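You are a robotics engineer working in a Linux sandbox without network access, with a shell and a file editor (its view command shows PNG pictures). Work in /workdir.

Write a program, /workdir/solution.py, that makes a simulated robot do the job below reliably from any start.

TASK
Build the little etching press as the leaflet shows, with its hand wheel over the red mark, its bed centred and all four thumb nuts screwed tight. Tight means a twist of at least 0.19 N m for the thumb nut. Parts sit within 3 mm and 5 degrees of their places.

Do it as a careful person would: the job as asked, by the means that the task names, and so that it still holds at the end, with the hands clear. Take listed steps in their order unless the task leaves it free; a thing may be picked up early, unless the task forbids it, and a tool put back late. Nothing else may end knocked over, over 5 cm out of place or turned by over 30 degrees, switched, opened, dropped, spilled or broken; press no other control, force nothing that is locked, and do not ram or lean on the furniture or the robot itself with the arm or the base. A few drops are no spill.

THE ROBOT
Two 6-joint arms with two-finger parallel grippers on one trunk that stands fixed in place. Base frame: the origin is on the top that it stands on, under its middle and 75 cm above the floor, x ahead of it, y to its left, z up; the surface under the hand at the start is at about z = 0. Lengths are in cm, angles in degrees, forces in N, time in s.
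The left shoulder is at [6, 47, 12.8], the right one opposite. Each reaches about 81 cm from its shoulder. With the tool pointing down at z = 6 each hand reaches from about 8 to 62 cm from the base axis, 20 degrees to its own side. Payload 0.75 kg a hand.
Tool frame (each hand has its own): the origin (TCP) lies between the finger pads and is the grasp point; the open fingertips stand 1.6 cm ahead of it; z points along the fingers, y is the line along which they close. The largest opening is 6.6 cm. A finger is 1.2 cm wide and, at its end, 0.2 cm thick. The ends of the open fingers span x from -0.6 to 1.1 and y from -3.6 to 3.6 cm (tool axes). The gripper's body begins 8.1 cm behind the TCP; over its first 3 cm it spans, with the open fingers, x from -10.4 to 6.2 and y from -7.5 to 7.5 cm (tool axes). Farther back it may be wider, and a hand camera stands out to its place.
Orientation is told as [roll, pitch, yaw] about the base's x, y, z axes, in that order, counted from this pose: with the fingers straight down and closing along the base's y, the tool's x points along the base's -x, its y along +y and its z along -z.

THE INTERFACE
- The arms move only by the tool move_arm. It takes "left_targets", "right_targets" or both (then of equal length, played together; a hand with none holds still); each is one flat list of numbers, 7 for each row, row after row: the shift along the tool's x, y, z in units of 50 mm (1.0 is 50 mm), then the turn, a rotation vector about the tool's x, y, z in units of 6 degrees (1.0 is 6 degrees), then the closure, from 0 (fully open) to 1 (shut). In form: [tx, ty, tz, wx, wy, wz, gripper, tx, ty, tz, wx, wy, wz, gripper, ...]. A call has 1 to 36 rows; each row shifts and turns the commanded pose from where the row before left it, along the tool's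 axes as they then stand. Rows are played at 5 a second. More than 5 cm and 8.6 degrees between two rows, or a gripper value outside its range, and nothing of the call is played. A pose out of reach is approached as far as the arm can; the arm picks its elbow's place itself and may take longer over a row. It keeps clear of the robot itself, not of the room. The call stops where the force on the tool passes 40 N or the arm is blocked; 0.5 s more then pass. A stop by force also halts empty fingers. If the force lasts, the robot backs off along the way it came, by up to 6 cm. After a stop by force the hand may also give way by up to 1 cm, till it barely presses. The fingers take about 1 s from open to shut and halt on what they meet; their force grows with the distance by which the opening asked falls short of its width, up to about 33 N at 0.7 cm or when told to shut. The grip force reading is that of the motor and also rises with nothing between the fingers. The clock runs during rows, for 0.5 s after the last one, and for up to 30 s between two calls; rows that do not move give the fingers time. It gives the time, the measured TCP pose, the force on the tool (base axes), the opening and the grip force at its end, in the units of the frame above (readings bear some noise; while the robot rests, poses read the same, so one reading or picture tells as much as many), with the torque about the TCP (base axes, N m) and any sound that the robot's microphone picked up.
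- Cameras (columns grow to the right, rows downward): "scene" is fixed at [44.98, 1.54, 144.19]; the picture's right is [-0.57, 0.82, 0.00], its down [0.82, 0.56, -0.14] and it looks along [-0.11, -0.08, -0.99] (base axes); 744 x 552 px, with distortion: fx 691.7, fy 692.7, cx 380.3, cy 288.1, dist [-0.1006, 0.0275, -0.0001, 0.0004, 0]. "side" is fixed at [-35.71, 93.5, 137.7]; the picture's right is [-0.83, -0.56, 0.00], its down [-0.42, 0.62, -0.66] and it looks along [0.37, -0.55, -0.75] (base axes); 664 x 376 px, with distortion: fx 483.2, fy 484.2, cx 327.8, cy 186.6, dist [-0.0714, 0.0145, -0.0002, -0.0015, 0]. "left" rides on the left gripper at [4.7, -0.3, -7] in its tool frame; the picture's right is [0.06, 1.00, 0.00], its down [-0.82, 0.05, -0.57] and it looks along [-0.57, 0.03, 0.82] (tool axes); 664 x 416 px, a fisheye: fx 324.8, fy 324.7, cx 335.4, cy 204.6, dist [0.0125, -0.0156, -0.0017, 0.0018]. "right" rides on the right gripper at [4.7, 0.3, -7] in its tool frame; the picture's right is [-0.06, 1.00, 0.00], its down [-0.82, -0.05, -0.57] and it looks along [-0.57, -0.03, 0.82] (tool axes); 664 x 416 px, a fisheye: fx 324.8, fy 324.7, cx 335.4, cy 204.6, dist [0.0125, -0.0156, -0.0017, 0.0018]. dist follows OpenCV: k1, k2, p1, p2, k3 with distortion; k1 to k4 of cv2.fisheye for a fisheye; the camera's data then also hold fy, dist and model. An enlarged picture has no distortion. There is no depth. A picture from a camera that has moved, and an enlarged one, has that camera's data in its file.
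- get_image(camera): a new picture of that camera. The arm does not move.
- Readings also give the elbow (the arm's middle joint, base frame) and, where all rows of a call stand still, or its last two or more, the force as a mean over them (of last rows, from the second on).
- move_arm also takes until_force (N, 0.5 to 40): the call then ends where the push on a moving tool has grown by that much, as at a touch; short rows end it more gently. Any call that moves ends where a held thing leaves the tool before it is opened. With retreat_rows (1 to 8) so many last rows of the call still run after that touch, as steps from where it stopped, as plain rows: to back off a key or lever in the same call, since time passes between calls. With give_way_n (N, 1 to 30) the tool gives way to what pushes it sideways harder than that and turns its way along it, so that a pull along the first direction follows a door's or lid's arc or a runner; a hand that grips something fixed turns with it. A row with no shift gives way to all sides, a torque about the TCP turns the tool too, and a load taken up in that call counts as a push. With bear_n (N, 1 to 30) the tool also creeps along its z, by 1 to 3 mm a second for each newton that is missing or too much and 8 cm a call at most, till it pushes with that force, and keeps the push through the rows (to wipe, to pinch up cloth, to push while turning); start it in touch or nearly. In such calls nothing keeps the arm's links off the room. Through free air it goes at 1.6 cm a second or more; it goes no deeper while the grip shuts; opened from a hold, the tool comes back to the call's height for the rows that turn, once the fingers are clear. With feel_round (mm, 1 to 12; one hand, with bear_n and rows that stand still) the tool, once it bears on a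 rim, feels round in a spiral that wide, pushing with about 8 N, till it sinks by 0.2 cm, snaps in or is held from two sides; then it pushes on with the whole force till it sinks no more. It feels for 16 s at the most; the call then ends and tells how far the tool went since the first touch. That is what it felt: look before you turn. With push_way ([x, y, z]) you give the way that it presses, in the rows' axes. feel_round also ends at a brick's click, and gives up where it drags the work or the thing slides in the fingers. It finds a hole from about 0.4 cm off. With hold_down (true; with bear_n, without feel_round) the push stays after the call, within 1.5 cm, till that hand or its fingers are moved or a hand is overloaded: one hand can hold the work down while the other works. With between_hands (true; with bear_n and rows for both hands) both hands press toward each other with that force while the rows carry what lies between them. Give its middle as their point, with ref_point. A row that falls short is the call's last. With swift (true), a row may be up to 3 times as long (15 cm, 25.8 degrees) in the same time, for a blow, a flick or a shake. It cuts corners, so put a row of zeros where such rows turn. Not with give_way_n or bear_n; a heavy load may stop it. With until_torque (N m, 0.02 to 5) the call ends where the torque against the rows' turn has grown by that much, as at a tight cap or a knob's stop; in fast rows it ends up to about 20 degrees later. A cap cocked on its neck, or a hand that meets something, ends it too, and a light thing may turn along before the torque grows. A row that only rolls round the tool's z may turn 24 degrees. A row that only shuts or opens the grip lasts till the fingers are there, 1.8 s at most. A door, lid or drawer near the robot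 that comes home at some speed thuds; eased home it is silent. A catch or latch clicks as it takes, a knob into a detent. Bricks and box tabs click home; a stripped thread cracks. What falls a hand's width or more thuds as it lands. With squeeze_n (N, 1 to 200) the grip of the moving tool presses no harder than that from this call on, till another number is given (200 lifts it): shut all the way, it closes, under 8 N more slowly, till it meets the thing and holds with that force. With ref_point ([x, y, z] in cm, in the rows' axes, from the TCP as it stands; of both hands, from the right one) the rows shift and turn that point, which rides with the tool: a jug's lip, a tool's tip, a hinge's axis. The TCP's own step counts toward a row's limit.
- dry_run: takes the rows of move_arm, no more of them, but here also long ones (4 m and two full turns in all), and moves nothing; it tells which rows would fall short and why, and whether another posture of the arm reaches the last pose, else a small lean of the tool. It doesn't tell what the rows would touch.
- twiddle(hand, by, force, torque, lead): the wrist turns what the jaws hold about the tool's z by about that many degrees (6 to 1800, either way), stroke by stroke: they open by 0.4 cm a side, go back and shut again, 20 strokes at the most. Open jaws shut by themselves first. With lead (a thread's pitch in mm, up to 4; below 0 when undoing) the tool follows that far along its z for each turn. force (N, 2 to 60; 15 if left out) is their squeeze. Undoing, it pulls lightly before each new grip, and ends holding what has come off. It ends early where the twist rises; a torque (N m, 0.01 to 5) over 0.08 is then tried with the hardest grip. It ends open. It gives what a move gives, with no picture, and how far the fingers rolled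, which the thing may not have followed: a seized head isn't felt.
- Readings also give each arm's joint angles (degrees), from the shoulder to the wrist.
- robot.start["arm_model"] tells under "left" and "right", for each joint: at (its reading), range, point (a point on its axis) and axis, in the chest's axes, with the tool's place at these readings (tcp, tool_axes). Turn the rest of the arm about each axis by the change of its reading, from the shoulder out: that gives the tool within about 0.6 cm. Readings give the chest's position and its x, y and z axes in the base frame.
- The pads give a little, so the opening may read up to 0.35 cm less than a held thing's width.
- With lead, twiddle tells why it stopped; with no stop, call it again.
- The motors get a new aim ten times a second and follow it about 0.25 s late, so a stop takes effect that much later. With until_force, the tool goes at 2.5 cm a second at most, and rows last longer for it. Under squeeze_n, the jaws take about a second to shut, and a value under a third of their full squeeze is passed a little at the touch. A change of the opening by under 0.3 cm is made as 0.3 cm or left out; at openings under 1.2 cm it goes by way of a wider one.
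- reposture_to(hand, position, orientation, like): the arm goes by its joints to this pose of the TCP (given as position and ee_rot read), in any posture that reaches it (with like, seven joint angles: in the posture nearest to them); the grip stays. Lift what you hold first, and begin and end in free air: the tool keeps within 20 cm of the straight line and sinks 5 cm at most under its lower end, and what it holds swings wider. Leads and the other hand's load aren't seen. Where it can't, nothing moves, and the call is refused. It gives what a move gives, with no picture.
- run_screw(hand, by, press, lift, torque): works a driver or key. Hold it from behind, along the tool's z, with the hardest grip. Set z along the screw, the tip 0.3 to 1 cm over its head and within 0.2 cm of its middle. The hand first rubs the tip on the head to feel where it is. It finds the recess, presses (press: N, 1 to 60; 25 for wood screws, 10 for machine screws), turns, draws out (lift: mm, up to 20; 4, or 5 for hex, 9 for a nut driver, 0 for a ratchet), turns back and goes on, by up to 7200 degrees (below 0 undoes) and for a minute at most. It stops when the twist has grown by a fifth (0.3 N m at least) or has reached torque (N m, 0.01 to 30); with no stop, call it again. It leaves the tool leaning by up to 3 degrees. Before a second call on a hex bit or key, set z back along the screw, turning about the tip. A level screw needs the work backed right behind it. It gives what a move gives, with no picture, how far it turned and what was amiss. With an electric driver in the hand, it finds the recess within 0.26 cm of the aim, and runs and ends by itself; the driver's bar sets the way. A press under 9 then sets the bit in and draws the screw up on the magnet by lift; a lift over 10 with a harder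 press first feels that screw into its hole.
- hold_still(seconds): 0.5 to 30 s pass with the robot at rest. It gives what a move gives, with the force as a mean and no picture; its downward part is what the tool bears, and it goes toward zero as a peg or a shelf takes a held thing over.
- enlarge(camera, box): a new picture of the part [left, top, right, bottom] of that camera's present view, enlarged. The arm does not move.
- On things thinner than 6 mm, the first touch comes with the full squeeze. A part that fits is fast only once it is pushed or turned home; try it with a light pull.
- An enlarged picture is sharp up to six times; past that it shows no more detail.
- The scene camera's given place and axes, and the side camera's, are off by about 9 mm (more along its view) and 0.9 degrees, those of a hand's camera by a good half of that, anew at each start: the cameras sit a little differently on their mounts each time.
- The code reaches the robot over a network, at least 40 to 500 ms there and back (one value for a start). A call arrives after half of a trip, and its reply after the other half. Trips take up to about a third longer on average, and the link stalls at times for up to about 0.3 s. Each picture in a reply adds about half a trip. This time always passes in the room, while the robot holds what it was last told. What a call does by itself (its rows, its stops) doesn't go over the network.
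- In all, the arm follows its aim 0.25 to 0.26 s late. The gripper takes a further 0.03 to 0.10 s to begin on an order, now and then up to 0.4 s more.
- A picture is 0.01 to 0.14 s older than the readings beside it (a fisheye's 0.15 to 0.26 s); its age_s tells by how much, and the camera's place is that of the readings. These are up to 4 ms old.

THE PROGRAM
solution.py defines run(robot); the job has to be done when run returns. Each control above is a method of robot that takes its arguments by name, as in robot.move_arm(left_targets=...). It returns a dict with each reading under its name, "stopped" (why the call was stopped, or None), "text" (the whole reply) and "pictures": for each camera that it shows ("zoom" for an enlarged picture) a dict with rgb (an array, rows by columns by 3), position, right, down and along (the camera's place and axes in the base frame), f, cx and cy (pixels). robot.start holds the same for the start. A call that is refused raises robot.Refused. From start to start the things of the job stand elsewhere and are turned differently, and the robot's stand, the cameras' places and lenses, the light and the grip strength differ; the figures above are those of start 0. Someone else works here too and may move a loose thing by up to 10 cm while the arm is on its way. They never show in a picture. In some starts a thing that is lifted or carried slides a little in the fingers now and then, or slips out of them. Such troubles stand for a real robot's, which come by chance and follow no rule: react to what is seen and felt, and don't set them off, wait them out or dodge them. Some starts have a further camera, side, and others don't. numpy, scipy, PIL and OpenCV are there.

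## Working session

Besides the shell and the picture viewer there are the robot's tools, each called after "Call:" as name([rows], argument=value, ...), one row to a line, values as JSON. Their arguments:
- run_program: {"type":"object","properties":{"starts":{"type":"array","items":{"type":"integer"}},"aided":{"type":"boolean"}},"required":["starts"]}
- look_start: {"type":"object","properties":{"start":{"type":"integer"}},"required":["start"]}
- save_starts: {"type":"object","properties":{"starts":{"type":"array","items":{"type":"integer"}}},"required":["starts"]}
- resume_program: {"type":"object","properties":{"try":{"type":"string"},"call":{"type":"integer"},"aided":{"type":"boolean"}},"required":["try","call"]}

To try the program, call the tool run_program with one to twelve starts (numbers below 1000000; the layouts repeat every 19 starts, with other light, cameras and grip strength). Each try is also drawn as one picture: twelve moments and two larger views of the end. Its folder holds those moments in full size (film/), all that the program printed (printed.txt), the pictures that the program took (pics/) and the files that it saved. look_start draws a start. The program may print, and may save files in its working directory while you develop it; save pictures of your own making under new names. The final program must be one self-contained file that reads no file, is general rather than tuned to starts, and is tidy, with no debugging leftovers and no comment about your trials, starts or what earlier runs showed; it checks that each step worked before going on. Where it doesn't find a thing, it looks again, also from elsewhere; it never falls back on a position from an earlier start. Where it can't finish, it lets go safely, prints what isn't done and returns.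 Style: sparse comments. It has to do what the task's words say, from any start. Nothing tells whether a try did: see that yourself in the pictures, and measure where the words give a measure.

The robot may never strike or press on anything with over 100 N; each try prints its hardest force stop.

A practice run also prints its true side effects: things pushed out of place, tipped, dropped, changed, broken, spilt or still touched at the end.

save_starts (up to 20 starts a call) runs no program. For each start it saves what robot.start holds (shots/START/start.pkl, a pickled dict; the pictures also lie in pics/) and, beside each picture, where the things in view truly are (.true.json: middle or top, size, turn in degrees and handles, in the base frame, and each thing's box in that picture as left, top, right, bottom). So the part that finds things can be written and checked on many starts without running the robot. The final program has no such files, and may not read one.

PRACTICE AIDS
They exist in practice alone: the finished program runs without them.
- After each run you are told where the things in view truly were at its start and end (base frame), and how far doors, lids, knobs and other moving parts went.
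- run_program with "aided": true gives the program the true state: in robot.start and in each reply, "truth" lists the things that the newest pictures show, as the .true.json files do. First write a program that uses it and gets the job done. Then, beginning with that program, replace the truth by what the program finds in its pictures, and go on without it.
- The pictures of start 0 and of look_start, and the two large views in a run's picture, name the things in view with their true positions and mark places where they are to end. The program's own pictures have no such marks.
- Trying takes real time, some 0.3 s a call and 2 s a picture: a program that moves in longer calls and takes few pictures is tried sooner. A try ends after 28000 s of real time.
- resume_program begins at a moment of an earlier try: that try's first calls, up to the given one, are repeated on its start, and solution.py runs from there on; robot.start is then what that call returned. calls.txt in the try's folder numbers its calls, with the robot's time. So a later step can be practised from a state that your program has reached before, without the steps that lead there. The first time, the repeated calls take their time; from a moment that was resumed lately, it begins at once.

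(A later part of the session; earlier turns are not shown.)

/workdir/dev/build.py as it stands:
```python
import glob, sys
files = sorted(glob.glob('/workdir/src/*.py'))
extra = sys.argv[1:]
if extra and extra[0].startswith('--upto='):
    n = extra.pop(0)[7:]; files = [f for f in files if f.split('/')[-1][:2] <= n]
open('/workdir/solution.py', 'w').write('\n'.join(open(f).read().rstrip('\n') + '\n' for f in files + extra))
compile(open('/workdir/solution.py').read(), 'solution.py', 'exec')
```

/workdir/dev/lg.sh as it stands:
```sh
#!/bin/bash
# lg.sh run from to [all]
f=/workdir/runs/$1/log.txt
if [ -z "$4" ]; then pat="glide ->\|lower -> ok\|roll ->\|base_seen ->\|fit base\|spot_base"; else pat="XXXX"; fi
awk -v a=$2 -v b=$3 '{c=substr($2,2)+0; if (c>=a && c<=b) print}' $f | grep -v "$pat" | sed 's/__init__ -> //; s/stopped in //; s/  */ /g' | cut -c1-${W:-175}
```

```bash
cd /workdir; W=170 bash dev/lg.sh 027_start129 391 480 | head -60
```

```text
 711 c391 fill ======== bed [0. 0. 4.4] cpu2 MB122
 711 c391 search SEARCH bed None
 757 c419 survey -> 9
 757 c419 note bed STRAY [33.6 2.7 1.4] t0
 757 c419 find bed next 0.46 | 0.74 [ 28.64 -15.74 1.39] yaw-2 tilt0.1
 757 c419 search -> FOUND True
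 757 c419 plan 2.7 right (28.6,-15.7,1.4) l0 e92 r0.00 o6.6 | right (27.5,-1.9,6.4) l0 e50 r0.35 o6.6
 766 c424 fit bed 0.89 n250 d[-0.91 0.04 -0. 0.01 -0.23 0.02] s0 all 0.73 0.71 0.64 0.66 0.70 0.69 0.71 0.72 0.74 0.74 0.74 0.89 0.89 0.89
 766 c424 recognise -> True [ 34.17 -16.52 1.38] yaw-3 tilt0.3
 766 c424 plan 2.7 right (34.2,-16.5,1.4) l0 e85 r0.00 o6.6 | right (27.5,-1.9,6.4) l0 e50 r0.35 o6.6
 772 c429 fit bed 0.93 n183 d[-0.04 -0.01 -0.03 0.09 0.01 -0.01] s0 all 0.81 0.78 0.93 0.92
 772 c429 recognise -> True [ 34.15 -16.53 1.38] yaw-3 tilt0.1
 772 c429 plan 2.3 right (34.1,-16.5,1.4) l0 e85 r0.00 o6.6 | right (27.5,-1.9,6.4) l0 e50 r0.35 o6.6
 772 c429 pick right (34.1,-16.5,1.4) l0 e85 r0.00 o6.6
 782 c434 pick -> ok w5.75
 782 c434 plan 2.0 right (27.5,-1.9,6.4) l0 e49 r0.35 o6.6
 785 c435 STOP move_arm row 9 (right hand): the held thing left the tool; the commanded pose is now the measured one []
 785 c435 go RAISED Stopped('row 9 (right hand): the held thing left the tool; the commanded pose is now the measured one')
 785 c435 back_off BACK right
 786 c436 anchor -> () F [-0.4, 1.3, -0.1] [-0.02, 0.0, 0.0]
 787 c437 back_off BACK right
 788 c438 anchor -> () F [0.0, 0.2, -0.3] [0.03, 0.03, 0.06]
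 789 c439 check_seat 
 789 c439 sides SIDES
 808 c453 fit bed 0.79 n210 d[-0.11 -1.15 0.37 2.1 -0.12 -0.26] s0 all 0.17 0.79 0.78 0.14 0.70 0.37 0.14 0.68 0.64
 808 c453 check_seat -> NOT SEATED [-0.18 -1.18 0.29]
 808 c453 plan 5.7 right (27.3,-3.0,6.7) l3 e60 r0.00 o6.6 | right (27.5,-1.9,6.4) l0 e50 r0.35 o6.6
 815 c458 fit bed 0.82 n170 d[ 0.21 -0. -0. -0.14 -0.1 0.01] s0 all 0.71 0.36 0.37 0.49 0.53 0.61 0.65 0.67 0.80 0.82 0.82 0.78 0.77 0.75
 815 c458 recognise -> True [29.09 -3.1 6.45] yaw-1 tilt1.9
 815 c458 plan inf 
 815 c458 plan 7.8 right (29.1,-3.1,6.4) l9 e38 r0.00 o6.6 | right (8.0,-12.0,0.6) l9 e116 r0.00 o6.6 | right (8.0,-12.0,0.6) l0 e102 r0.00 o6.6 | right (27.5,-1.9,6.4) l
 830 c463 fit bed 0.89 n166 d[-0.08 0.04 0.12 -3.78 -0.2 0.03] s0 all 0.89
 830 c463 recognise -> True [29.01 -3.06 6.57] yaw-1 tilt1.9
 830 c463 plan inf 
 830 c463 plan 8.8 right (29.0,-3.1,6.6) l9 e29 r0.00 o6.6 | right (8.0,-12.0,0.6) l9 e116 r0.00 o6.6 | right (8.0,-12.0,0.6) l0 e102 r0.00 o6.6 | right (27.5,-1.9,6.4) l
 830 c463 pick right (29.0,-3.1,6.6) l9 e29 r0.00 o6.6
 846 c471 pick -> ok w5.75
 846 c471 set_aside ASIDE
 846 c471 plan 7.1 right (8.0,-12.0,0.6) l9 e116 r0.14 o6.6 | right (8.0,-12.0,0.6) l0 e102 r0.00 o6.6 | right (27.5,-1.9,6.4) l0 e50 r0.35 o6.6
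 856 c473 put_down right (8.0,-12.0,0.6) l9 e116 r0.14 o6.6
 860 c476 release 
 864 c478 plan 2.7 right (8.1,-11.9,0.7) l0 e103 r0.00 o6.6 | right (27.5,-1.9,6.4) l0 e50 r0.35 o6.6
```

```bash
cd /workdir && python3 dev/build.py dev/trace.py; cp -r src src_v9
```

```text
(no output)
```

Call:
run_program(starts=[155,156,159,160,162,163,166,168,170,167])

```text
start 155: the program ran to its end; ended at 1908 s after 1293 calls; force stops 0; side effects: none; picture: runs/028_start155/film.png
truly, at the start (base frame, cm): bearing block middle [30.7, 24.5, 2.3], turned 32.0 degrees; bearing block middle [20.3, 21.0, 2.1], turned 43.0 degrees; bearing block middle [48.2, 15.0, 2.3], turned -27.0 degrees; bearing block middle [47.1, 28.8, 2.3], turned -23.0 degrees; lower press roller middle [37.9, 17.0, 2.6], turned -180.0 degrees; thin bed roller middle [35.8, 32.0, 2.0], turned -180.0 degrees; thin bed roller middle [41.8, 32.0, 2.0], turned -180.0 degrees; spacer sleeve middle [46.5, 1.2, 1.5], turned 90.0 degrees; spacer sleeve middle [47.8, -31.3, 1.5], turned -174.0 degrees; spacer sleeve middle [7.0, -32.0, 0.7], turned -85.0 degrees; spacer sleeve middle [20.7, -32.9, 0.7], turned -91.0 degrees; press bed middle [36.6, -15.2, 1.4], turned -94.0 degrees; top press roller middle [39.9, -31.6, 3.9], turned -180.0 degrees; bridge bar middle [27.6, 33.3, 1.3], turned 77.0 degrees; bridge bar middle [28.0, 41.8, 1.0], turned 157.0 degrees; thumb nut middle [33.8, -23.2, 1.7], turned -120.0 degrees
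truly, at the end (base frame, cm): bearing block middle [32.8, 3.5, 3.5], turned -91.0 degrees; bearing block middle [32.8, 3.5, 7.9], turned -90.0 degrees; bearing block middle [32.7, -6.5, 3.5], turned 90.0 degrees; bearing block middle [32.7, -6.5, 7.9], turned -90.0 degrees; lower press roller middle [32.7, -1.5, 4.3], turned 180.0 degrees; thin bed roller middle [25.3, -1.7, 5.0], turned 0.0 degrees; thin bed roller middle [40.3, -1.6, 5.0], turned 180.0 degrees; spacer sleeve middle [29.8, 3.5, 5.7], turned -43.0 degrees; spacer sleeve middle [29.8, -6.5, 5.7], turned -63.0 degrees; spacer sleeve middle [35.8, -6.5, 5.7], turned 125.0 degrees; spacer sleeve middle [35.8, 3.4, 5.7], turned -46.0 degrees; press bed middle [32.9, -1.5, 6.4], turned -89.0 degrees; top press roller middle [32.8, -3.2, 8.7], turned 180.0 degrees; bridge bar middle [32.9, -6.6, 9.9], turned 90.0 degrees; bridge bar middle [32.8, 3.5, 9.9], turned -90.0 degrees; thumb nut middle [29.8, 3.5, 11.2], turned -127.0 degrees

start 156: the program ran to its end; ended at 2109 s after 1276 calls; force stops 0; side effects: none; picture: runs/028_start156/film.png
truly, at the start (base frame, cm): bearing block middle [26.2, 5.2, 2.3], turned 118.0 degrees; bearing block middle [49.4, 20.5, 2.3], turned -56.0 degrees; bearing block middle [43.8, 7.3, 2.3], turned -30.0 degrees; bearing block middle [18.0, 12.5, 1.5], turned 169.0 degrees; lower press roller middle [37.8, 12.0, 2.6], turned -180.0 degrees; thin bed roller middle [35.8, 27.0, 2.0], turned -180.0 degrees; thin bed roller middle [41.8, 27.0, 2.0], turned -180.0 degrees; spacer sleeve middle [18.9, -2.4, 0.7], turned -168.0 degrees; spacer sleeve middle [49.0, -25.2, 1.5], turned 157.0 degrees; spacer sleeve middle [18.3, -48.5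, 0.7], turned 55.0 degrees; spacer sleeve middle [26.2, -54.5, 0.7], turned -39.0 degrees; press bed middle [20.8, -22.1, 1.3], turned 98.0 degrees; top press roller middle [39.9, -36.6, 3.9], turned -180.0 degrees; bridge bar middle [27.2, 24.9, 1.3], turned -115.0 degrees; bridge bar middle [29.4, 31.9, 1.3], turned 83.0 degrees; thumb nut middle [19.7, -7.2, 0.9], turned 180.0 degrees
truly, at the end (base frame, cm): bearing block middle [32.8, -11.5, 7.9], turned -90.0 degrees; bearing block middle [32.8, -1.4, 7.9], turned 90.0 degrees; bearing block middle [32.9, -1.4, 3.5], turned 89.0 degrees; bearing block middle [32.8, -11.5, 3.5], turned -90.0 degrees; lower press roller middle [32.8, -6.4, 4.3], turned -180.0 degrees; thin bed roller middle [40.3, -6.5, 5.0], turned -180.0 degrees; thin bed roller middle [25.4, -6.5, 5.0], turned -180.0 degrees; spacer sleeve middle [29.8, -1.5, 5.7], turned 158.0 degrees; spacer sleeve middle [29.9, -11.5, 5.7], turned -41.0 degrees; spacer sleeve middle [35.9, -1.5, 5.7], turned -14.0 degrees; spacer sleeve middle [35.9, -11.5, 5.7], turned 36.0 degrees; press bed middle [32.8, -6.5, 6.4], turned 90.0 degrees; top press roller middle [32.8, -8.1, 8.7], turned 180.0 degrees; bridge bar middle [32.9, -1.4, 9.9], turned 90.0 degrees; bridge bar middle [32.8, -11.5, 9.9], turned -90.0 degrees; thumb nut middle [35.8, -11.4, 11.2], turned 173.0 degrees

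start 159: the program ran to its end; ended at 1853 s after 1232 calls; force stops 0; side effects: none; picture: runs/028_start159/film.png
truly, at the start (base frame, cm): bearing block middle [18.2, 25.8, 1.5], turned -18.0 degrees; bearing block middle [18.1, 4.8, 1.5], turned 165.0 degrees; bearing block middle [40.6, 42.3, 1.5], turned -83.0 degrees; bearing block middle [50.7, 27.8, 2.1], turned 41.0 degrees; lower press roller middle [37.8, 17.0, 2.6], turned -180.0 degrees; thin bed roller middle [35.8, 32.0, 2.0], turned -180.0 degrees; thin bed roller middle [41.8, 32.0, 2.0], turned -180.0 degrees; spacer sleeve middle [46.7, -18.1, 1.5], turned -37.0 degrees; spacer sleeve middle [48.3, -38.0, 1.5], turned -165.0 degrees; spacer sleeve middle [18.7, -39.7, 0.7], turned 57.0 degrees; spacer sleeve middle [17.2, -33.5, 0.7], turned 94.0 degrees; press bed middle [33.3, -16.3, 1.4], turned -90.0 degrees; top press roller middle [39.9, -31.6, 3.9], turned -180.0 degrees; bridge bar middle [27.3, 31.5, 1.3], turned -90.0 degrees; bridge bar middle [27.3, 36.5, 1.3], turned -90.0 degrees; thumb nut middle [30.3, -23.7, 1.7], turned -90.0 degrees
truly, at the end (base frame, cm): bearing block middle [32.9, -6.6, 7.9], turned -90.0 degrees; bearing block middle [32.8, -6.5, 3.5], turned -90.0 degrees; bearing block middle [32.8, 3.6, 3.5], turned -90.0 degrees; bearing block middle [32.9, 3.5, 7.9], turned 89.0 degrees; lower press roller middle [32.8, -1.6, 4.3], turned -180.0 degrees; thin bed roller middle [25.3, -1.4, 5.0], turned 0.0 degrees; thin bed roller middle [40.3, -1.4, 5.0], turned 180.0 degrees; spacer sleeve middle [35.8, -6.5, 5.7], turned 135.0 degrees; spacer sleeve middle [29.8, -6.5, 5.7], turned 17.0 degrees; spacer sleeve middle [35.8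, 3.5, 5.7], turned -95.0 degrees; spacer sleeve middle [29.8, 3.5, 5.7], turned -87.0 degrees; press bed middle [32.8, -1.6, 6.4], turned 90.0 degrees; top press roller middle [32.9, -3.1, 8.7], turned 180.0 degrees; bridge bar middle [32.8, 3.5, 9.9], turned 89.0 degrees; bridge bar middle [32.7, -6.5, 9.9], turned 90.0 degrees; thumb nut middle [29.8, 3.5, 11.2], turned -110.0 degrees

start 160: the program ran to its end; ended at 2070 s after 1255 calls; force stops 0; side effects: none; picture: runs/028_start160/film.png
truly, at the start (base frame, cm): bearing block middle [27.3, 6.5, 2.3], turned -90.0 degrees; bearing block middle [27.3, 11.5, 2.3], turned -90.0 degrees; bearing block middle [25.6, 15.5, 2.3], turned -88.0 degrees; bearing block middle [45.6, 16.3, 2.3], turned 174.0 degrees; lower press roller middle [37.9, 12.0, 2.6], turned -180.0 degrees; thin bed roller middle [35.8, 27.0, 2.0], turned -180.0 degrees; thin bed roller middle [41.8, 27.0, 2.0], turned -180.0 degrees; spacer sleeve middle [18.6, -8.5, 0.7], turned -165.0 degrees; spacer sleeve middle [18.6, -15.9, 0.7], turned 171.0 degrees; spacer sleeve middle [24.3, -46.3, 1.5], turned -138.0 degrees; spacer sleeve middle [18.2, -50.0, 0.7], turned -130.0 degrees; press bed middle [40.8, -19.9, 1.4], turned -97.0 degrees; top press roller middle [39.9, -36.6, 3.9], turned -180.0 degrees; bridge bar middle [35.0, 37.2, 0.5], turned 90.0 degrees; bridge bar middle [27.0, 27.0, 1.3], turned -105.0 degrees; thumb nut middle [47.3, -10.0, 1.7], turned 160.0 degrees
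truly, at the end (base frame, cm): bearing block middle [32.9, -11.5, 3.5], turned 90.0 degrees; bearing block middle [32.8, -11.5, 7.9], turned -90.0 degrees; bearing block middle [32.8, -1.5, 7.9], turned 89.0 degrees; bearing block middle [32.8, -1.5, 3.5], turned -90.0 degrees; lower press roller middle [32.8, -6.5, 4.3], turned 180.0 degrees; thin bed roller middle [25.3, -6.4, 5.0], turned 180.0 degrees; thin bed roller middle [40.4, -6.5, 5.0], turned 0.0 degrees; spacer sleeve middle [29.8, -1.5, 5.7], turned 135.0 degrees; spacer sleeve middle [29.8, -11.5, 5.7], turned 163.0 degrees; spacer sleeve middle [35.8, -11.5, 5.7], turned -77.0 degrees; press bed middle [32.8, -6.5, 6.4], turned 91.0 degrees; top press roller middle [32.8, -8.1, 8.7], turned 180.0 degrees; bridge bar middle [32.8, -1.5, 9.9], turned -91.0 degrees; bridge bar middle [32.8, -11.5, 9.9], turned -90.0 degrees; thumb nut middle [35.8, -11.5, 11.2], turned -172.0 degrees; thumb nut middle [29.8, -11.4, 11.2], turned -46.0 degrees

start 162: the program ran to its end; ended at 1837 s after 1234 calls; force stops 0; side effects: none; picture: runs/028_start162/film.png
truly, at the start (base frame, cm): bearing block middle [18.1, 22.1, 1.5], turned 32.0 degrees; bearing block middle [45.0, 17.6, 2.3], turned -31.0 degrees; bearing block middle [46.6, -2.3, 2.3], turned 12.0 degrees; bearing block middle [29.3, 15.7, 2.3], turned 112.0 degrees; lower press roller middle [37.9, 17.0, 2.6], turned 180.0 degrees; thin bed roller middle [35.8, 32.0, 2.0], turned 180.0 degrees; thin bed roller middle [41.8, 32.0, 2.0], turned 180.0 degrees; spacer sleeve middle [18.2, -5.8, 0.7], turned 109.0 degrees; spacer sleeve middle [43.3, -16.8, 1.5], turned -58.0 degrees; spacer sleeve middle [11.4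, -32.7, 0.7], turned -92.0 degrees; spacer sleeve middle [7.3, -33.9, 0.7], turned 118.0 degrees; press bed middle [29.6, -17.1, 1.4], turned -93.0 degrees; top press roller middle [39.9, -31.6, 3.9], turned -180.0 degrees; bridge bar middle [27.3, 31.5, 1.3], turned -90.0 degrees; bridge bar middle [31.7, 49.1, 0.5], turned 69.0 degrees; thumb nut middle [43.9, -45.4, 0.9], turned 99.0 degrees
truly, at the end (base frame, cm): bearing block middle [32.8, 3.6, 3.5], turned 90.0 degrees; bearing block middle [32.7, -6.6, 7.9], turned 90.0 degrees; bearing block middle [32.8, -6.6, 3.5], turned -90.0 degrees; bearing block middle [32.8, 3.5, 7.9], turned -91.0 degrees; lower press roller middle [32.7, -1.5, 4.3], turned -180.0 degrees; thin bed roller middle [40.3, -1.5, 5.0], turned 180.0 degrees; thin bed roller middle [25.3, -1.5, 5.0], turned 179.0 degrees; spacer sleeve middle [29.8, -6.5, 5.7], turned 0.0 degrees; spacer sleeve middle [29.8, 3.6, 5.7], turned 106.0 degrees; spacer sleeve middle [35.8, -6.5, 5.7], turned 126.0 degrees; spacer sleeve middle [35.8, 3.5, 5.7], turned -87.0 degrees; press bed middle [32.8, -1.5, 6.4], turned -90.0 degrees; top press roller middle [32.8, -3.0, 8.7], turned 180.0 degrees; bridge bar middle [32.8, 3.5, 9.9], turned -91.0 degrees; bridge bar middle [32.8, -6.6, 9.9], turned 90.0 degrees; thumb nut middle [29.8, -6.5, 11.2], turned -66.0 degrees

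start 163: the program ran to its end; ended at 1142 s after 688 calls; force stops 0; side effects: none; picture: runs/028_start163/film.png
truly, at the start (base frame, cm): bearing block middle [49.5, 5.8, 2.3], turned 6.0 degrees; bearing block middle [47.7, 16.1, 2.3], turned -118.0 degrees; bearing block middle [24.1, 16.4, 2.3], turned 54.0 degrees; bearing block middle [47.5, 32.4, 2.3], turned 39.0 degrees; lower press roller middle [37.9, 12.0, 2.6], turned -180.0 degrees; thin bed roller middle [35.8, 27.0, 2.0], turned -180.0 degrees; thin bed roller middle [41.8, 27.0, 2.0], turned -180.0 degrees; spacer sleeve middle [28.6, 3.5, 1.5], turned 68.0 degrees; spacer sleeve middle [47.8, -21.1, 1.5], turned 176.0 degrees; spacer sleeve middle [23.3, -49.2, 0.7], turned 148.0 degrees; spacer sleeve middle [18.3, -46.6, 0.7], turned -49.0 degrees; press bed middle [22.5, -28.8, 1.4], turned -10.0 degrees; top press roller middle [39.9, -36.6, 3.9], turned -180.0 degrees; bridge bar middle [27.3, 26.5, 1.3], turned -90.0 degrees; bridge bar middle [28.5, 36.7, 0.5], turned 98.0 degrees; thumb nut middle [49.6, -30.8, 1.7], turned 66.0 degrees
truly, at the end (base frame, cm): bearing block middle [49.5, 5.8, 2.3], turned 6.0 degrees; bearing block middle [32.8, -11.6, 7.9], turned -90.0 degrees; bearing block middle [32.8, -1.5, 3.5], turned 91.0 degrees; bearing block middle [32.8, -11.6, 3.5], turned 90.0 degrees; lower press roller middle [32.9, -6.4, 4.3], turned 180.0 degrees; thin bed roller middle [25.3, -6.5, 5.0], turned 0.0 degrees; thin bed roller middle [40.3, -6.5, 5.0], turned 180.0 degrees; spacer sleeve middle [29.8, -1.5, 5.7], turned 140.0 degrees; spacer sleeve middle [29.8, -11.5, 5.7], turned 172.0 degrees; spacer sleeve middle [35.8, -11.5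, 5.7], turned 134.0 degrees; spacer sleeve middle [35.8, -1.4, 5.7], turned -146.0 degrees; press bed middle [32.7, -6.4, 6.4], turned 90.0 degrees; top press roller middle [39.9, -36.6, 3.9], turned -180.0 degrees; bridge bar middle [27.3, 26.5, 1.3], turned -90.0 degrees; bridge bar middle [28.5, 36.7, 0.5], turned 98.0 degrees; thumb nut middle [49.6, -30.8, 1.7], turned 66.0 degrees
Not finished: no bearing block was found that the fingers can take. Not in place: bearing block, top roller, bridge bar, bridge bar, thumb nut, thumb nut, thumb nut, thumb nut. Nuts not tight: 4.

start 166: the program ran to its end; ended at 2273 s after 1224 calls; force stops 0; side effects: none; picture: runs/028_start166/film.png
truly, at the start (base frame, cm): bearing block middle [47.4, 8.1, 2.3], turned -9.0 degrees; bearing block middle [27.3, 11.5, 2.3], turned -90.0 degrees; bearing block middle [27.3, 16.5, 2.3], turned -90.0 degrees; bearing block middle [18.6, 16.6, 1.5], turned 4.0 degrees; lower press roller middle [37.8, 12.0, 2.6], turned -180.0 degrees; thin bed roller middle [35.8, 27.0, 2.0], turned -180.0 degrees; thin bed roller middle [41.8, 27.0, 2.0], turned -180.0 degrees; spacer sleeve middle [18.2, -18.5, 0.7], turned -14.0 degrees; spacer sleeve middle [20.2, -30.5, 0.7], turned 47.0 degrees; spacer sleeve middle [25.4, -47.0, 1.5], turned -126.0 degrees; spacer sleeve middle [18.9, -43.6, 0.7], turned 103.0 degrees; press bed middle [36.4, -22.0, 1.4], turned -103.0 degrees; top press roller middle [39.9, -36.6, 3.9], turned -180.0 degrees; bridge bar middle [27.3, 26.5, 1.3], turned -90.0 degrees; bridge bar middle [29.3, 36.8, 1.0], turned 144.0 degrees; thumb nut middle [45.9, -39.1, 1.7], turned -160.0 degrees
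truly, at the end (base frame, cm): bearing block middle [32.8, -1.5, 7.9], turned 89.0 degrees; bearing block middle [32.8, -1.5, 3.5], turned 90.0 degrees; bearing block middle [32.8, -11.6, 7.9], turned 90.0 degrees; bearing block middle [32.8, -11.6, 3.5], turned 90.0 degrees; lower press roller middle [32.8, -6.6, 4.3], turned 180.0 degrees; thin bed roller middle [40.3, -6.5, 5.0], turned 180.0 degrees; thin bed roller middle [25.3, -6.4, 5.0], turned 0.0 degrees; spacer sleeve middle [29.8, -1.5, 5.7], turned -76.0 degrees; spacer sleeve middle [35.8, -11.5, 5.7], turned 47.0 degrees; spacer sleeve middle [29.8, -11.5, 5.7], turned -120.0 degrees; spacer sleeve middle [35.8, -1.5, 5.7], turned -2.0 degrees; press bed middle [32.7, -6.4, 6.4], turned -90.0 degrees; top press roller middle [32.8, -8.1, 8.7], turned 180.0 degrees; bridge bar middle [32.8, -11.6, 9.9], turned -90.0 degrees; bridge bar middle [32.8, -1.5, 9.9], turned -91.0 degrees; thumb nut middle [35.8, -11.5, 11.2], turned 21.0 degrees

start 168: the program ran to its end; ended at 2604 s after 1531 calls; force stops 0; side effects: none; picture: runs/028_start168/film.png
truly, at the start (base frame, cm): bearing block middle [33.0, 12.1, 2.3], turned -9.0 degrees; bearing block middle [45.6, 20.2, 2.3], turned -172.0 degrees; bearing block middle [25.2, 14.7, 2.3], turned -51.0 degrees; bearing block middle [27.3, 21.5, 2.3], turned -90.0 degrees; lower press roller middle [37.8, 12.0, 2.6], turned -180.0 degrees; thin bed roller middle [35.8, 27.0, 2.0], turned -180.0 degrees; thin bed roller middle [41.8, 27.0, 2.0], turned -180.0 degrees; spacer sleeve middle [45.9, -10.1, 1.5], turned -48.0 degrees; spacer sleeve middle [18.2, -19.5, 0.7], turned -59.0 degrees; spacer sleeve middle [17.9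, -40.0, 0.7], turned 146.0 degrees; spacer sleeve middle [20.9, -51.6, 0.7], turned -104.0 degrees; press bed middle [33.3, -21.3, 1.4], turned -90.0 degrees; top press roller middle [39.9, -36.6, 3.9], turned -180.0 degrees; bridge bar middle [27.3, 26.5, 1.3], turned -90.0 degrees; bridge bar middle [35.2, 44.3, 0.5], turned 4.0 degrees; thumb nut middle [32.9, -29.5, 1.7], turned -30.0 degrees
truly, at the end (base frame, cm): bearing block middle [32.8, -11.5, 7.9], turned -90.0 degrees; bearing block middle [32.8, -11.5, 3.5], turned -90.0 degrees; bearing block middle [32.8, -1.5, 3.5], turned -90.0 degrees; bearing block middle [32.9, -1.5, 7.9], turned -91.0 degrees; lower press roller middle [32.8, -6.6, 4.3], turned -180.0 degrees; thin bed roller middle [25.4, -6.5, 5.0], turned 180.0 degrees; thin bed roller middle [40.4, -6.5, 5.0], turned 0.0 degrees; spacer sleeve middle [29.9, -1.5, 5.7], turned 16.0 degrees; spacer sleeve middle [29.9, -11.5, 5.7], turned 40.0 degrees; spacer sleeve middle [35.8, -1.5, 5.7], turned 69.0 degrees; spacer sleeve middle [35.9, -11.5, 5.7], turned 61.0 degrees; press bed middle [32.9, -6.5, 6.4], turned 90.0 degrees; top press roller middle [32.9, -8.1, 8.7], turned 180.0 degrees; bridge bar middle [32.9, -1.5, 9.9], turned 89.0 degrees; bridge bar middle [32.9, -11.5, 9.9], turned -90.0 degrees; thumb nut middle [29.8, -11.5, 11.2], turned 133.0 degrees

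start 170: the program ran to its end; ended at 2056 s after 1270 calls; force stops 0; side effects: none; picture: runs/028_start170/film.png
truly, at the start (base frame, cm): bearing block middle [50.9, 28.4, 2.1], turned -128.0 degrees; bearing block middle [27.3, 11.5, 2.3], turned -90.0 degrees; bearing block middle [44.1, 17.7, 2.3], turned 180.0 degrees; bearing block middle [26.1, 17.8, 2.3], turned -131.0 degrees; lower press roller middle [37.9, 12.0, 2.6], turned -180.0 degrees; thin bed roller middle [35.8, 27.0, 2.0], turned -180.0 degrees; thin bed roller middle [41.8, 27.0, 2.0], turned -180.0 degrees; spacer sleeve middle [49.2, -15.9, 1.5], turned -52.0 degrees; spacer sleeve middle [18.4, -22.7, 0.7], turned 97.0 degrees; spacer sleeve middle [16.4, -38.8, 0.7], turned 141.0 degrees; spacer sleeve middle [19.7, -48.9, 0.7], turned 2.0 degrees; press bed middle [33.3, -21.3, 1.4], turned -90.0 degrees; top press roller middle [39.9, -36.6, 3.9], turned -180.0 degrees; bridge bar middle [27.3, 26.5, 1.3], turned -90.0 degrees; bridge bar middle [34.8, 37.9, 0.9], turned -25.0 degrees; thumb nut middle [47.3, -28.7, 1.7], turned 30.0 degrees
truly, at the end (base frame, cm): bearing block middle [32.8, -1.4, 3.5], turned -90.0 degrees; bearing block middle [32.9, -1.4, 7.9], turned -90.0 degrees; bearing block middle [32.8, -11.5, 3.5], turned -90.0 degrees; bearing block middle [32.9, -11.5, 7.9], turned -90.0 degrees; lower press roller middle [32.8, -6.5, 4.3], turned -180.0 degrees; thin bed roller middle [25.3, -6.5, 5.0], turned 0.0 degrees; thin bed roller middle [40.3, -6.4, 5.0], turned 180.0 degrees; spacer sleeve middle [29.9, -1.4, 5.7], turned 26.0 degrees; spacer sleeve middle [29.8, -11.4, 5.7], turned 81.0 degrees; spacer sleeve middle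 [35.8, -1.4, 5.7], turned -74.0 degrees; spacer sleeve middle [35.9, -11.4, 5.7], turned 16.0 degrees; press bed middle [32.9, -6.6, 6.4], turned 90.0 degrees; top press roller middle [32.9, -8.1, 8.7], turned -180.0 degrees; bridge bar middle [32.8, -11.5, 9.9], turned -90.0 degrees; bridge bar middle [32.9, -1.5, 9.9], turned -90.0 degrees; thumb nut middle [35.8, -1.5, 11.2], turned -158.0 degrees

start 167: the program ran to its end; ended at 1915 s after 1247 calls; force stops 0; side effects: none; picture: runs/028_start167/film.png
truly, at the start (base frame, cm): bearing block middle [42.3, 15.7, 2.3], turned -94.0 degrees; bearing block middle [13.8, 6.3, 1.5], turned -9.0 degrees; bearing block middle [22.3, 21.5, 2.3], turned -90.0 degrees; bearing block middle [40.9, 27.9, 2.3], turned -12.0 degrees; lower press roller middle [32.9, 17.0, 2.6], turned 180.0 degrees; thin bed roller middle [30.8, 32.0, 2.0], turned 180.0 degrees; thin bed roller middle [36.8, 32.0, 2.0], turned 180.0 degrees; spacer sleeve middle [41.8, -30.8, 1.5], turned 93.0 degrees; spacer sleeve middle [40.4, -8.2, 1.5], turned -177.0 degrees; spacer sleeve middle [19.9, -49.7, 0.7], turned 52.0 degrees; spacer sleeve middle [13.8, -34.7, 0.7], turned 135.0 degrees; press bed middle [28.3, -16.3, 1.4], turned -90.0 degrees; top press roller middle [34.9, -31.6, 3.9], turned -180.0 degrees; bridge bar middle [22.3, 29.3, 1.3], turned 179.0 degrees; bridge bar middle [26.8, 40.8, 1.1], turned -167.0 degrees; thumb nut middle [42.7, -35.0, 1.7], turned -49.0 degrees
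truly, at the end (base frame, cm): bearing block middle [27.8, 3.5, 3.5], turned 90.0 degrees; bearing block middle [27.8, -6.6, 3.5], turned 90.0 degrees; bearing block middle [27.8, -6.6, 7.9], turned -90.0 degrees; bearing block middle [27.8, 3.5, 7.9], turned -90.0 degrees; lower press roller middle [27.8, -1.5, 4.3], turned -180.0 degrees; thin bed roller middle [20.3, -1.6, 5.0], turned 0.0 degrees; thin bed roller middle [35.3, -1.6, 5.0], turned 180.0 degrees; spacer sleeve middle [24.8, 3.5, 5.7], turned 121.0 degrees; spacer sleeve middle [24.8, -6.5, 5.7], turned -20.0 degrees; spacer sleeve middle [30.9, -6.5, 5.7], turned -96.0 degrees; spacer sleeve middle [30.8, 3.4, 5.7], turned -26.0 degrees; press bed middle [27.9, -1.6, 6.4], turned 90.0 degrees; top press roller middle [27.7, -3.2, 8.7], turned -180.0 degrees; bridge bar middle [27.8, 3.5, 9.9], turned 90.0 degrees; bridge bar middle [27.8, -6.6, 9.9], turned 90.0 degrees; thumb nut middle [24.8, -6.5, 11.2], turned 113.0 degrees
```

```bash
cd /workdir; grep -n -i "block" runs/028_start163/log.txt | cut -c1-200 | head -70; ls runs/028_start163 | grep -E "chart|ck"
```

```text
25:   160 c102  find bearing block  next 0.76 | 0.73 [25.24 15.69  2.26] yaw143 tilt0.0 | 0.66 [48.83 14.92  2.29] yaw150 tilt0.0 | 0.64 [48.94 31.19  2.25] yaw128 tilt0.0
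26:   160 c102  find bearing block FALLEN next 0.00
32:   160 c102  fill ======== bearing block [ 0.  -5.   1.5] cpu94 MB320
34:   202 c108     fit bearing block 0.59 n256 d[ 0.23 -0.13 -0.04  0.39 -0.16  0.1 ] s0 all 0.59 0.58 0.34 0.29 0.30 0.29 0.35 0.32 0.27 0.27 0.33 0.31 0.29 0.11
49:   225 c119     fit bearing block 0.74 n261 d[-0.02 -0.03 -0.07 -1.26 -0.28 -0.18] s0 all 0.74
62:   244 c130     fit bearing block 0.72 n263 d[-0.02  0.01 -0.01  0.01  0.03 -0.04] s0 all 0.72 0.72 0.31 0.24 0.33 0.30 0.37 0.28 0.34 0.29 0.31 0.19 0.14 0.15
77:   264 c141     fit bearing block 0.57 n240 d[ 0.05  0.   -0.    0.28 -0.07  0.08] s0 all 0.57
105:   282 c155     fit bearing block 0.60 n205 d[-0.06 -0.05  0.02  0.14 -0.09  0.25] s0 all 0.60
107:   282 c155  fill ======== bearing block [0.  5.  1.5] cpu108 MB320
109:   294 c161     fit bearing block 0.72 n287 d[ 0.03  0.    0.02 -0.01  0.64  0.08] s0 all 0.72 0.71 0.40 0.39 0.38 0.36 0.40 0.39 0.33 0.34 0.30 0.30 0.37 0.24
128:   311 c172   search SEARCH bearing block [26.02 14.99  0.  ]
130:   324 c179    note bearing block 
131:   324 c179    find bearing block  next 0.41 | 0.55 [25.69 15.53  2.29] yaw142 tilt0.0
132:   324 c179    find bearing block FALLEN next 0.17
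135:   346 c185     fit bearing block 0.74 n296 d[ 0.02  0.02 -0.01  0.57 -0.65 -0.48] s0 all 0.74 0.67 0.33 0.28 0.38 0.37 0.35 0.34 0.30 0.21 0.30 0.16 0.39 0.19
149:   361 c195     fit bearing block 0.71 n255 d[ 0.02  0.05  0.02  1.47 -0.33  0.77] s0 all 0.71
176:   378 c209     fit bearing block 0.72 n239 d[-0.04  0.02  0.02  0.65 -0.1   0.77] s0 all 0.72
425:   675 c398   insert -> BLOCKED
599:   851 c520  fill ======== bearing block [ 0.  -5.   5.9] cpu177 MB320
601:   861 c526     fit bearing block 0.71 n276 d[-0.22  0.05 -0.03  0.44  0.18  0.52] s0 all 0.71 0.69 0.38 0.36 0.30 0.30 0.38 0.38 0.25 0.22 0.27 0.25 0.36 0.23
615:   878 c536     fit bearing block 0.73 n260 d[ 0.   -0.02 -0.06 -1.46 -0.53 -0.08] s0 all 0.73
628:   896 c547     fit bearing block 0.70 n254 d[-0.02  0.01 -0.01  0.01  0.04 -0.01] s0 all 0.70 0.70 0.33 0.24 0.35 0.28 0.40 0.31 0.25 0.28 0.17 0.16 0.23 0.30
642:   910 c557     fit bearing block 0.66 n220 d[-0.03  0.    0.   -0.01  0.06  0.21] s0 all 0.66
667:   925 c570     fit bearing block 0.60 n218 d[-0.06 -0.09  0.01  0.22 -0.29  0.02] s0 all 0.60
669:   925 c570  fill ======== bearing block [0.  5.  5.9] cpu184 MB320
670:   925 c570   search SEARCH bearing block None
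672:   967 c599    note bearing block 
673:   967 c599    find bearing block  next 0.29
674:   967 c599    find bearing block FALLEN next 0.45
676:  1017 c628    note bearing block 
677:  1017 c628    find bearing block  next 0.66
678:  1017 c628    find bearing block FALLEN next 0.00
680:  1070 c657    note bearing block 
681:  1070 c657    find bearing block  next 0.72
682:  1070 c657    find bearing block FALLEN next 0.34
684:  1128 c686    note bearing block 
685:  1128 c686    find bearing block  next 0.67
686:  1128 c686    find bearing block FALLEN next 0.12
688:  1128 c686   fill RAISED Unfinished('no bearing block was found that the fingers can take')
704:<run_path>.Unfinished: no bearing block was found that the fingers can take
chart0102.jpg
chart0179.jpg
chart0599.jpg
chart0628.jpg
chart0657.jpg
chart0686.jpg
ck0102.pkl
ck0155.pkl
ck0179.pkl
ck0209.pkl
ck0262.pkl
ck0288.pkl
ck0347.pkl
ck0377.pkl
ck0417.pkl
ck0445.pkl
ck0470.pkl
ck0515.pkl
ck0520.pkl
ck0570.pkl
ck0599.pkl
ck0628.pkl
ck0657.pkl
ck0686.pkl
v0155_check_seat.jpg
v0155_check_seat.pkl
v0209_check_seat.jpg
v0209_check_seat.pkl
v0262_check_seat.jpg
v0262_check_seat.pkl
v0288_check_seat.jpg
v0288_check_seat.pkl
v0347_check_seat.jpg
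v0347_check_seat.pkl
v0377_check_seat.jpg
v0377_check_seat.pkl
v0417_check_seat.jpg
v0417_check_seat.pkl
v0445_check_seat.jpg
v0445_check_seat.pkl
v0470_check_seat.jpg
v0470_check_seat.pkl
v0515_check_seat.jpg
v0515_check_seat.pkl
v0570_check_seat.jpg
v0570_check_seat.pkl
```

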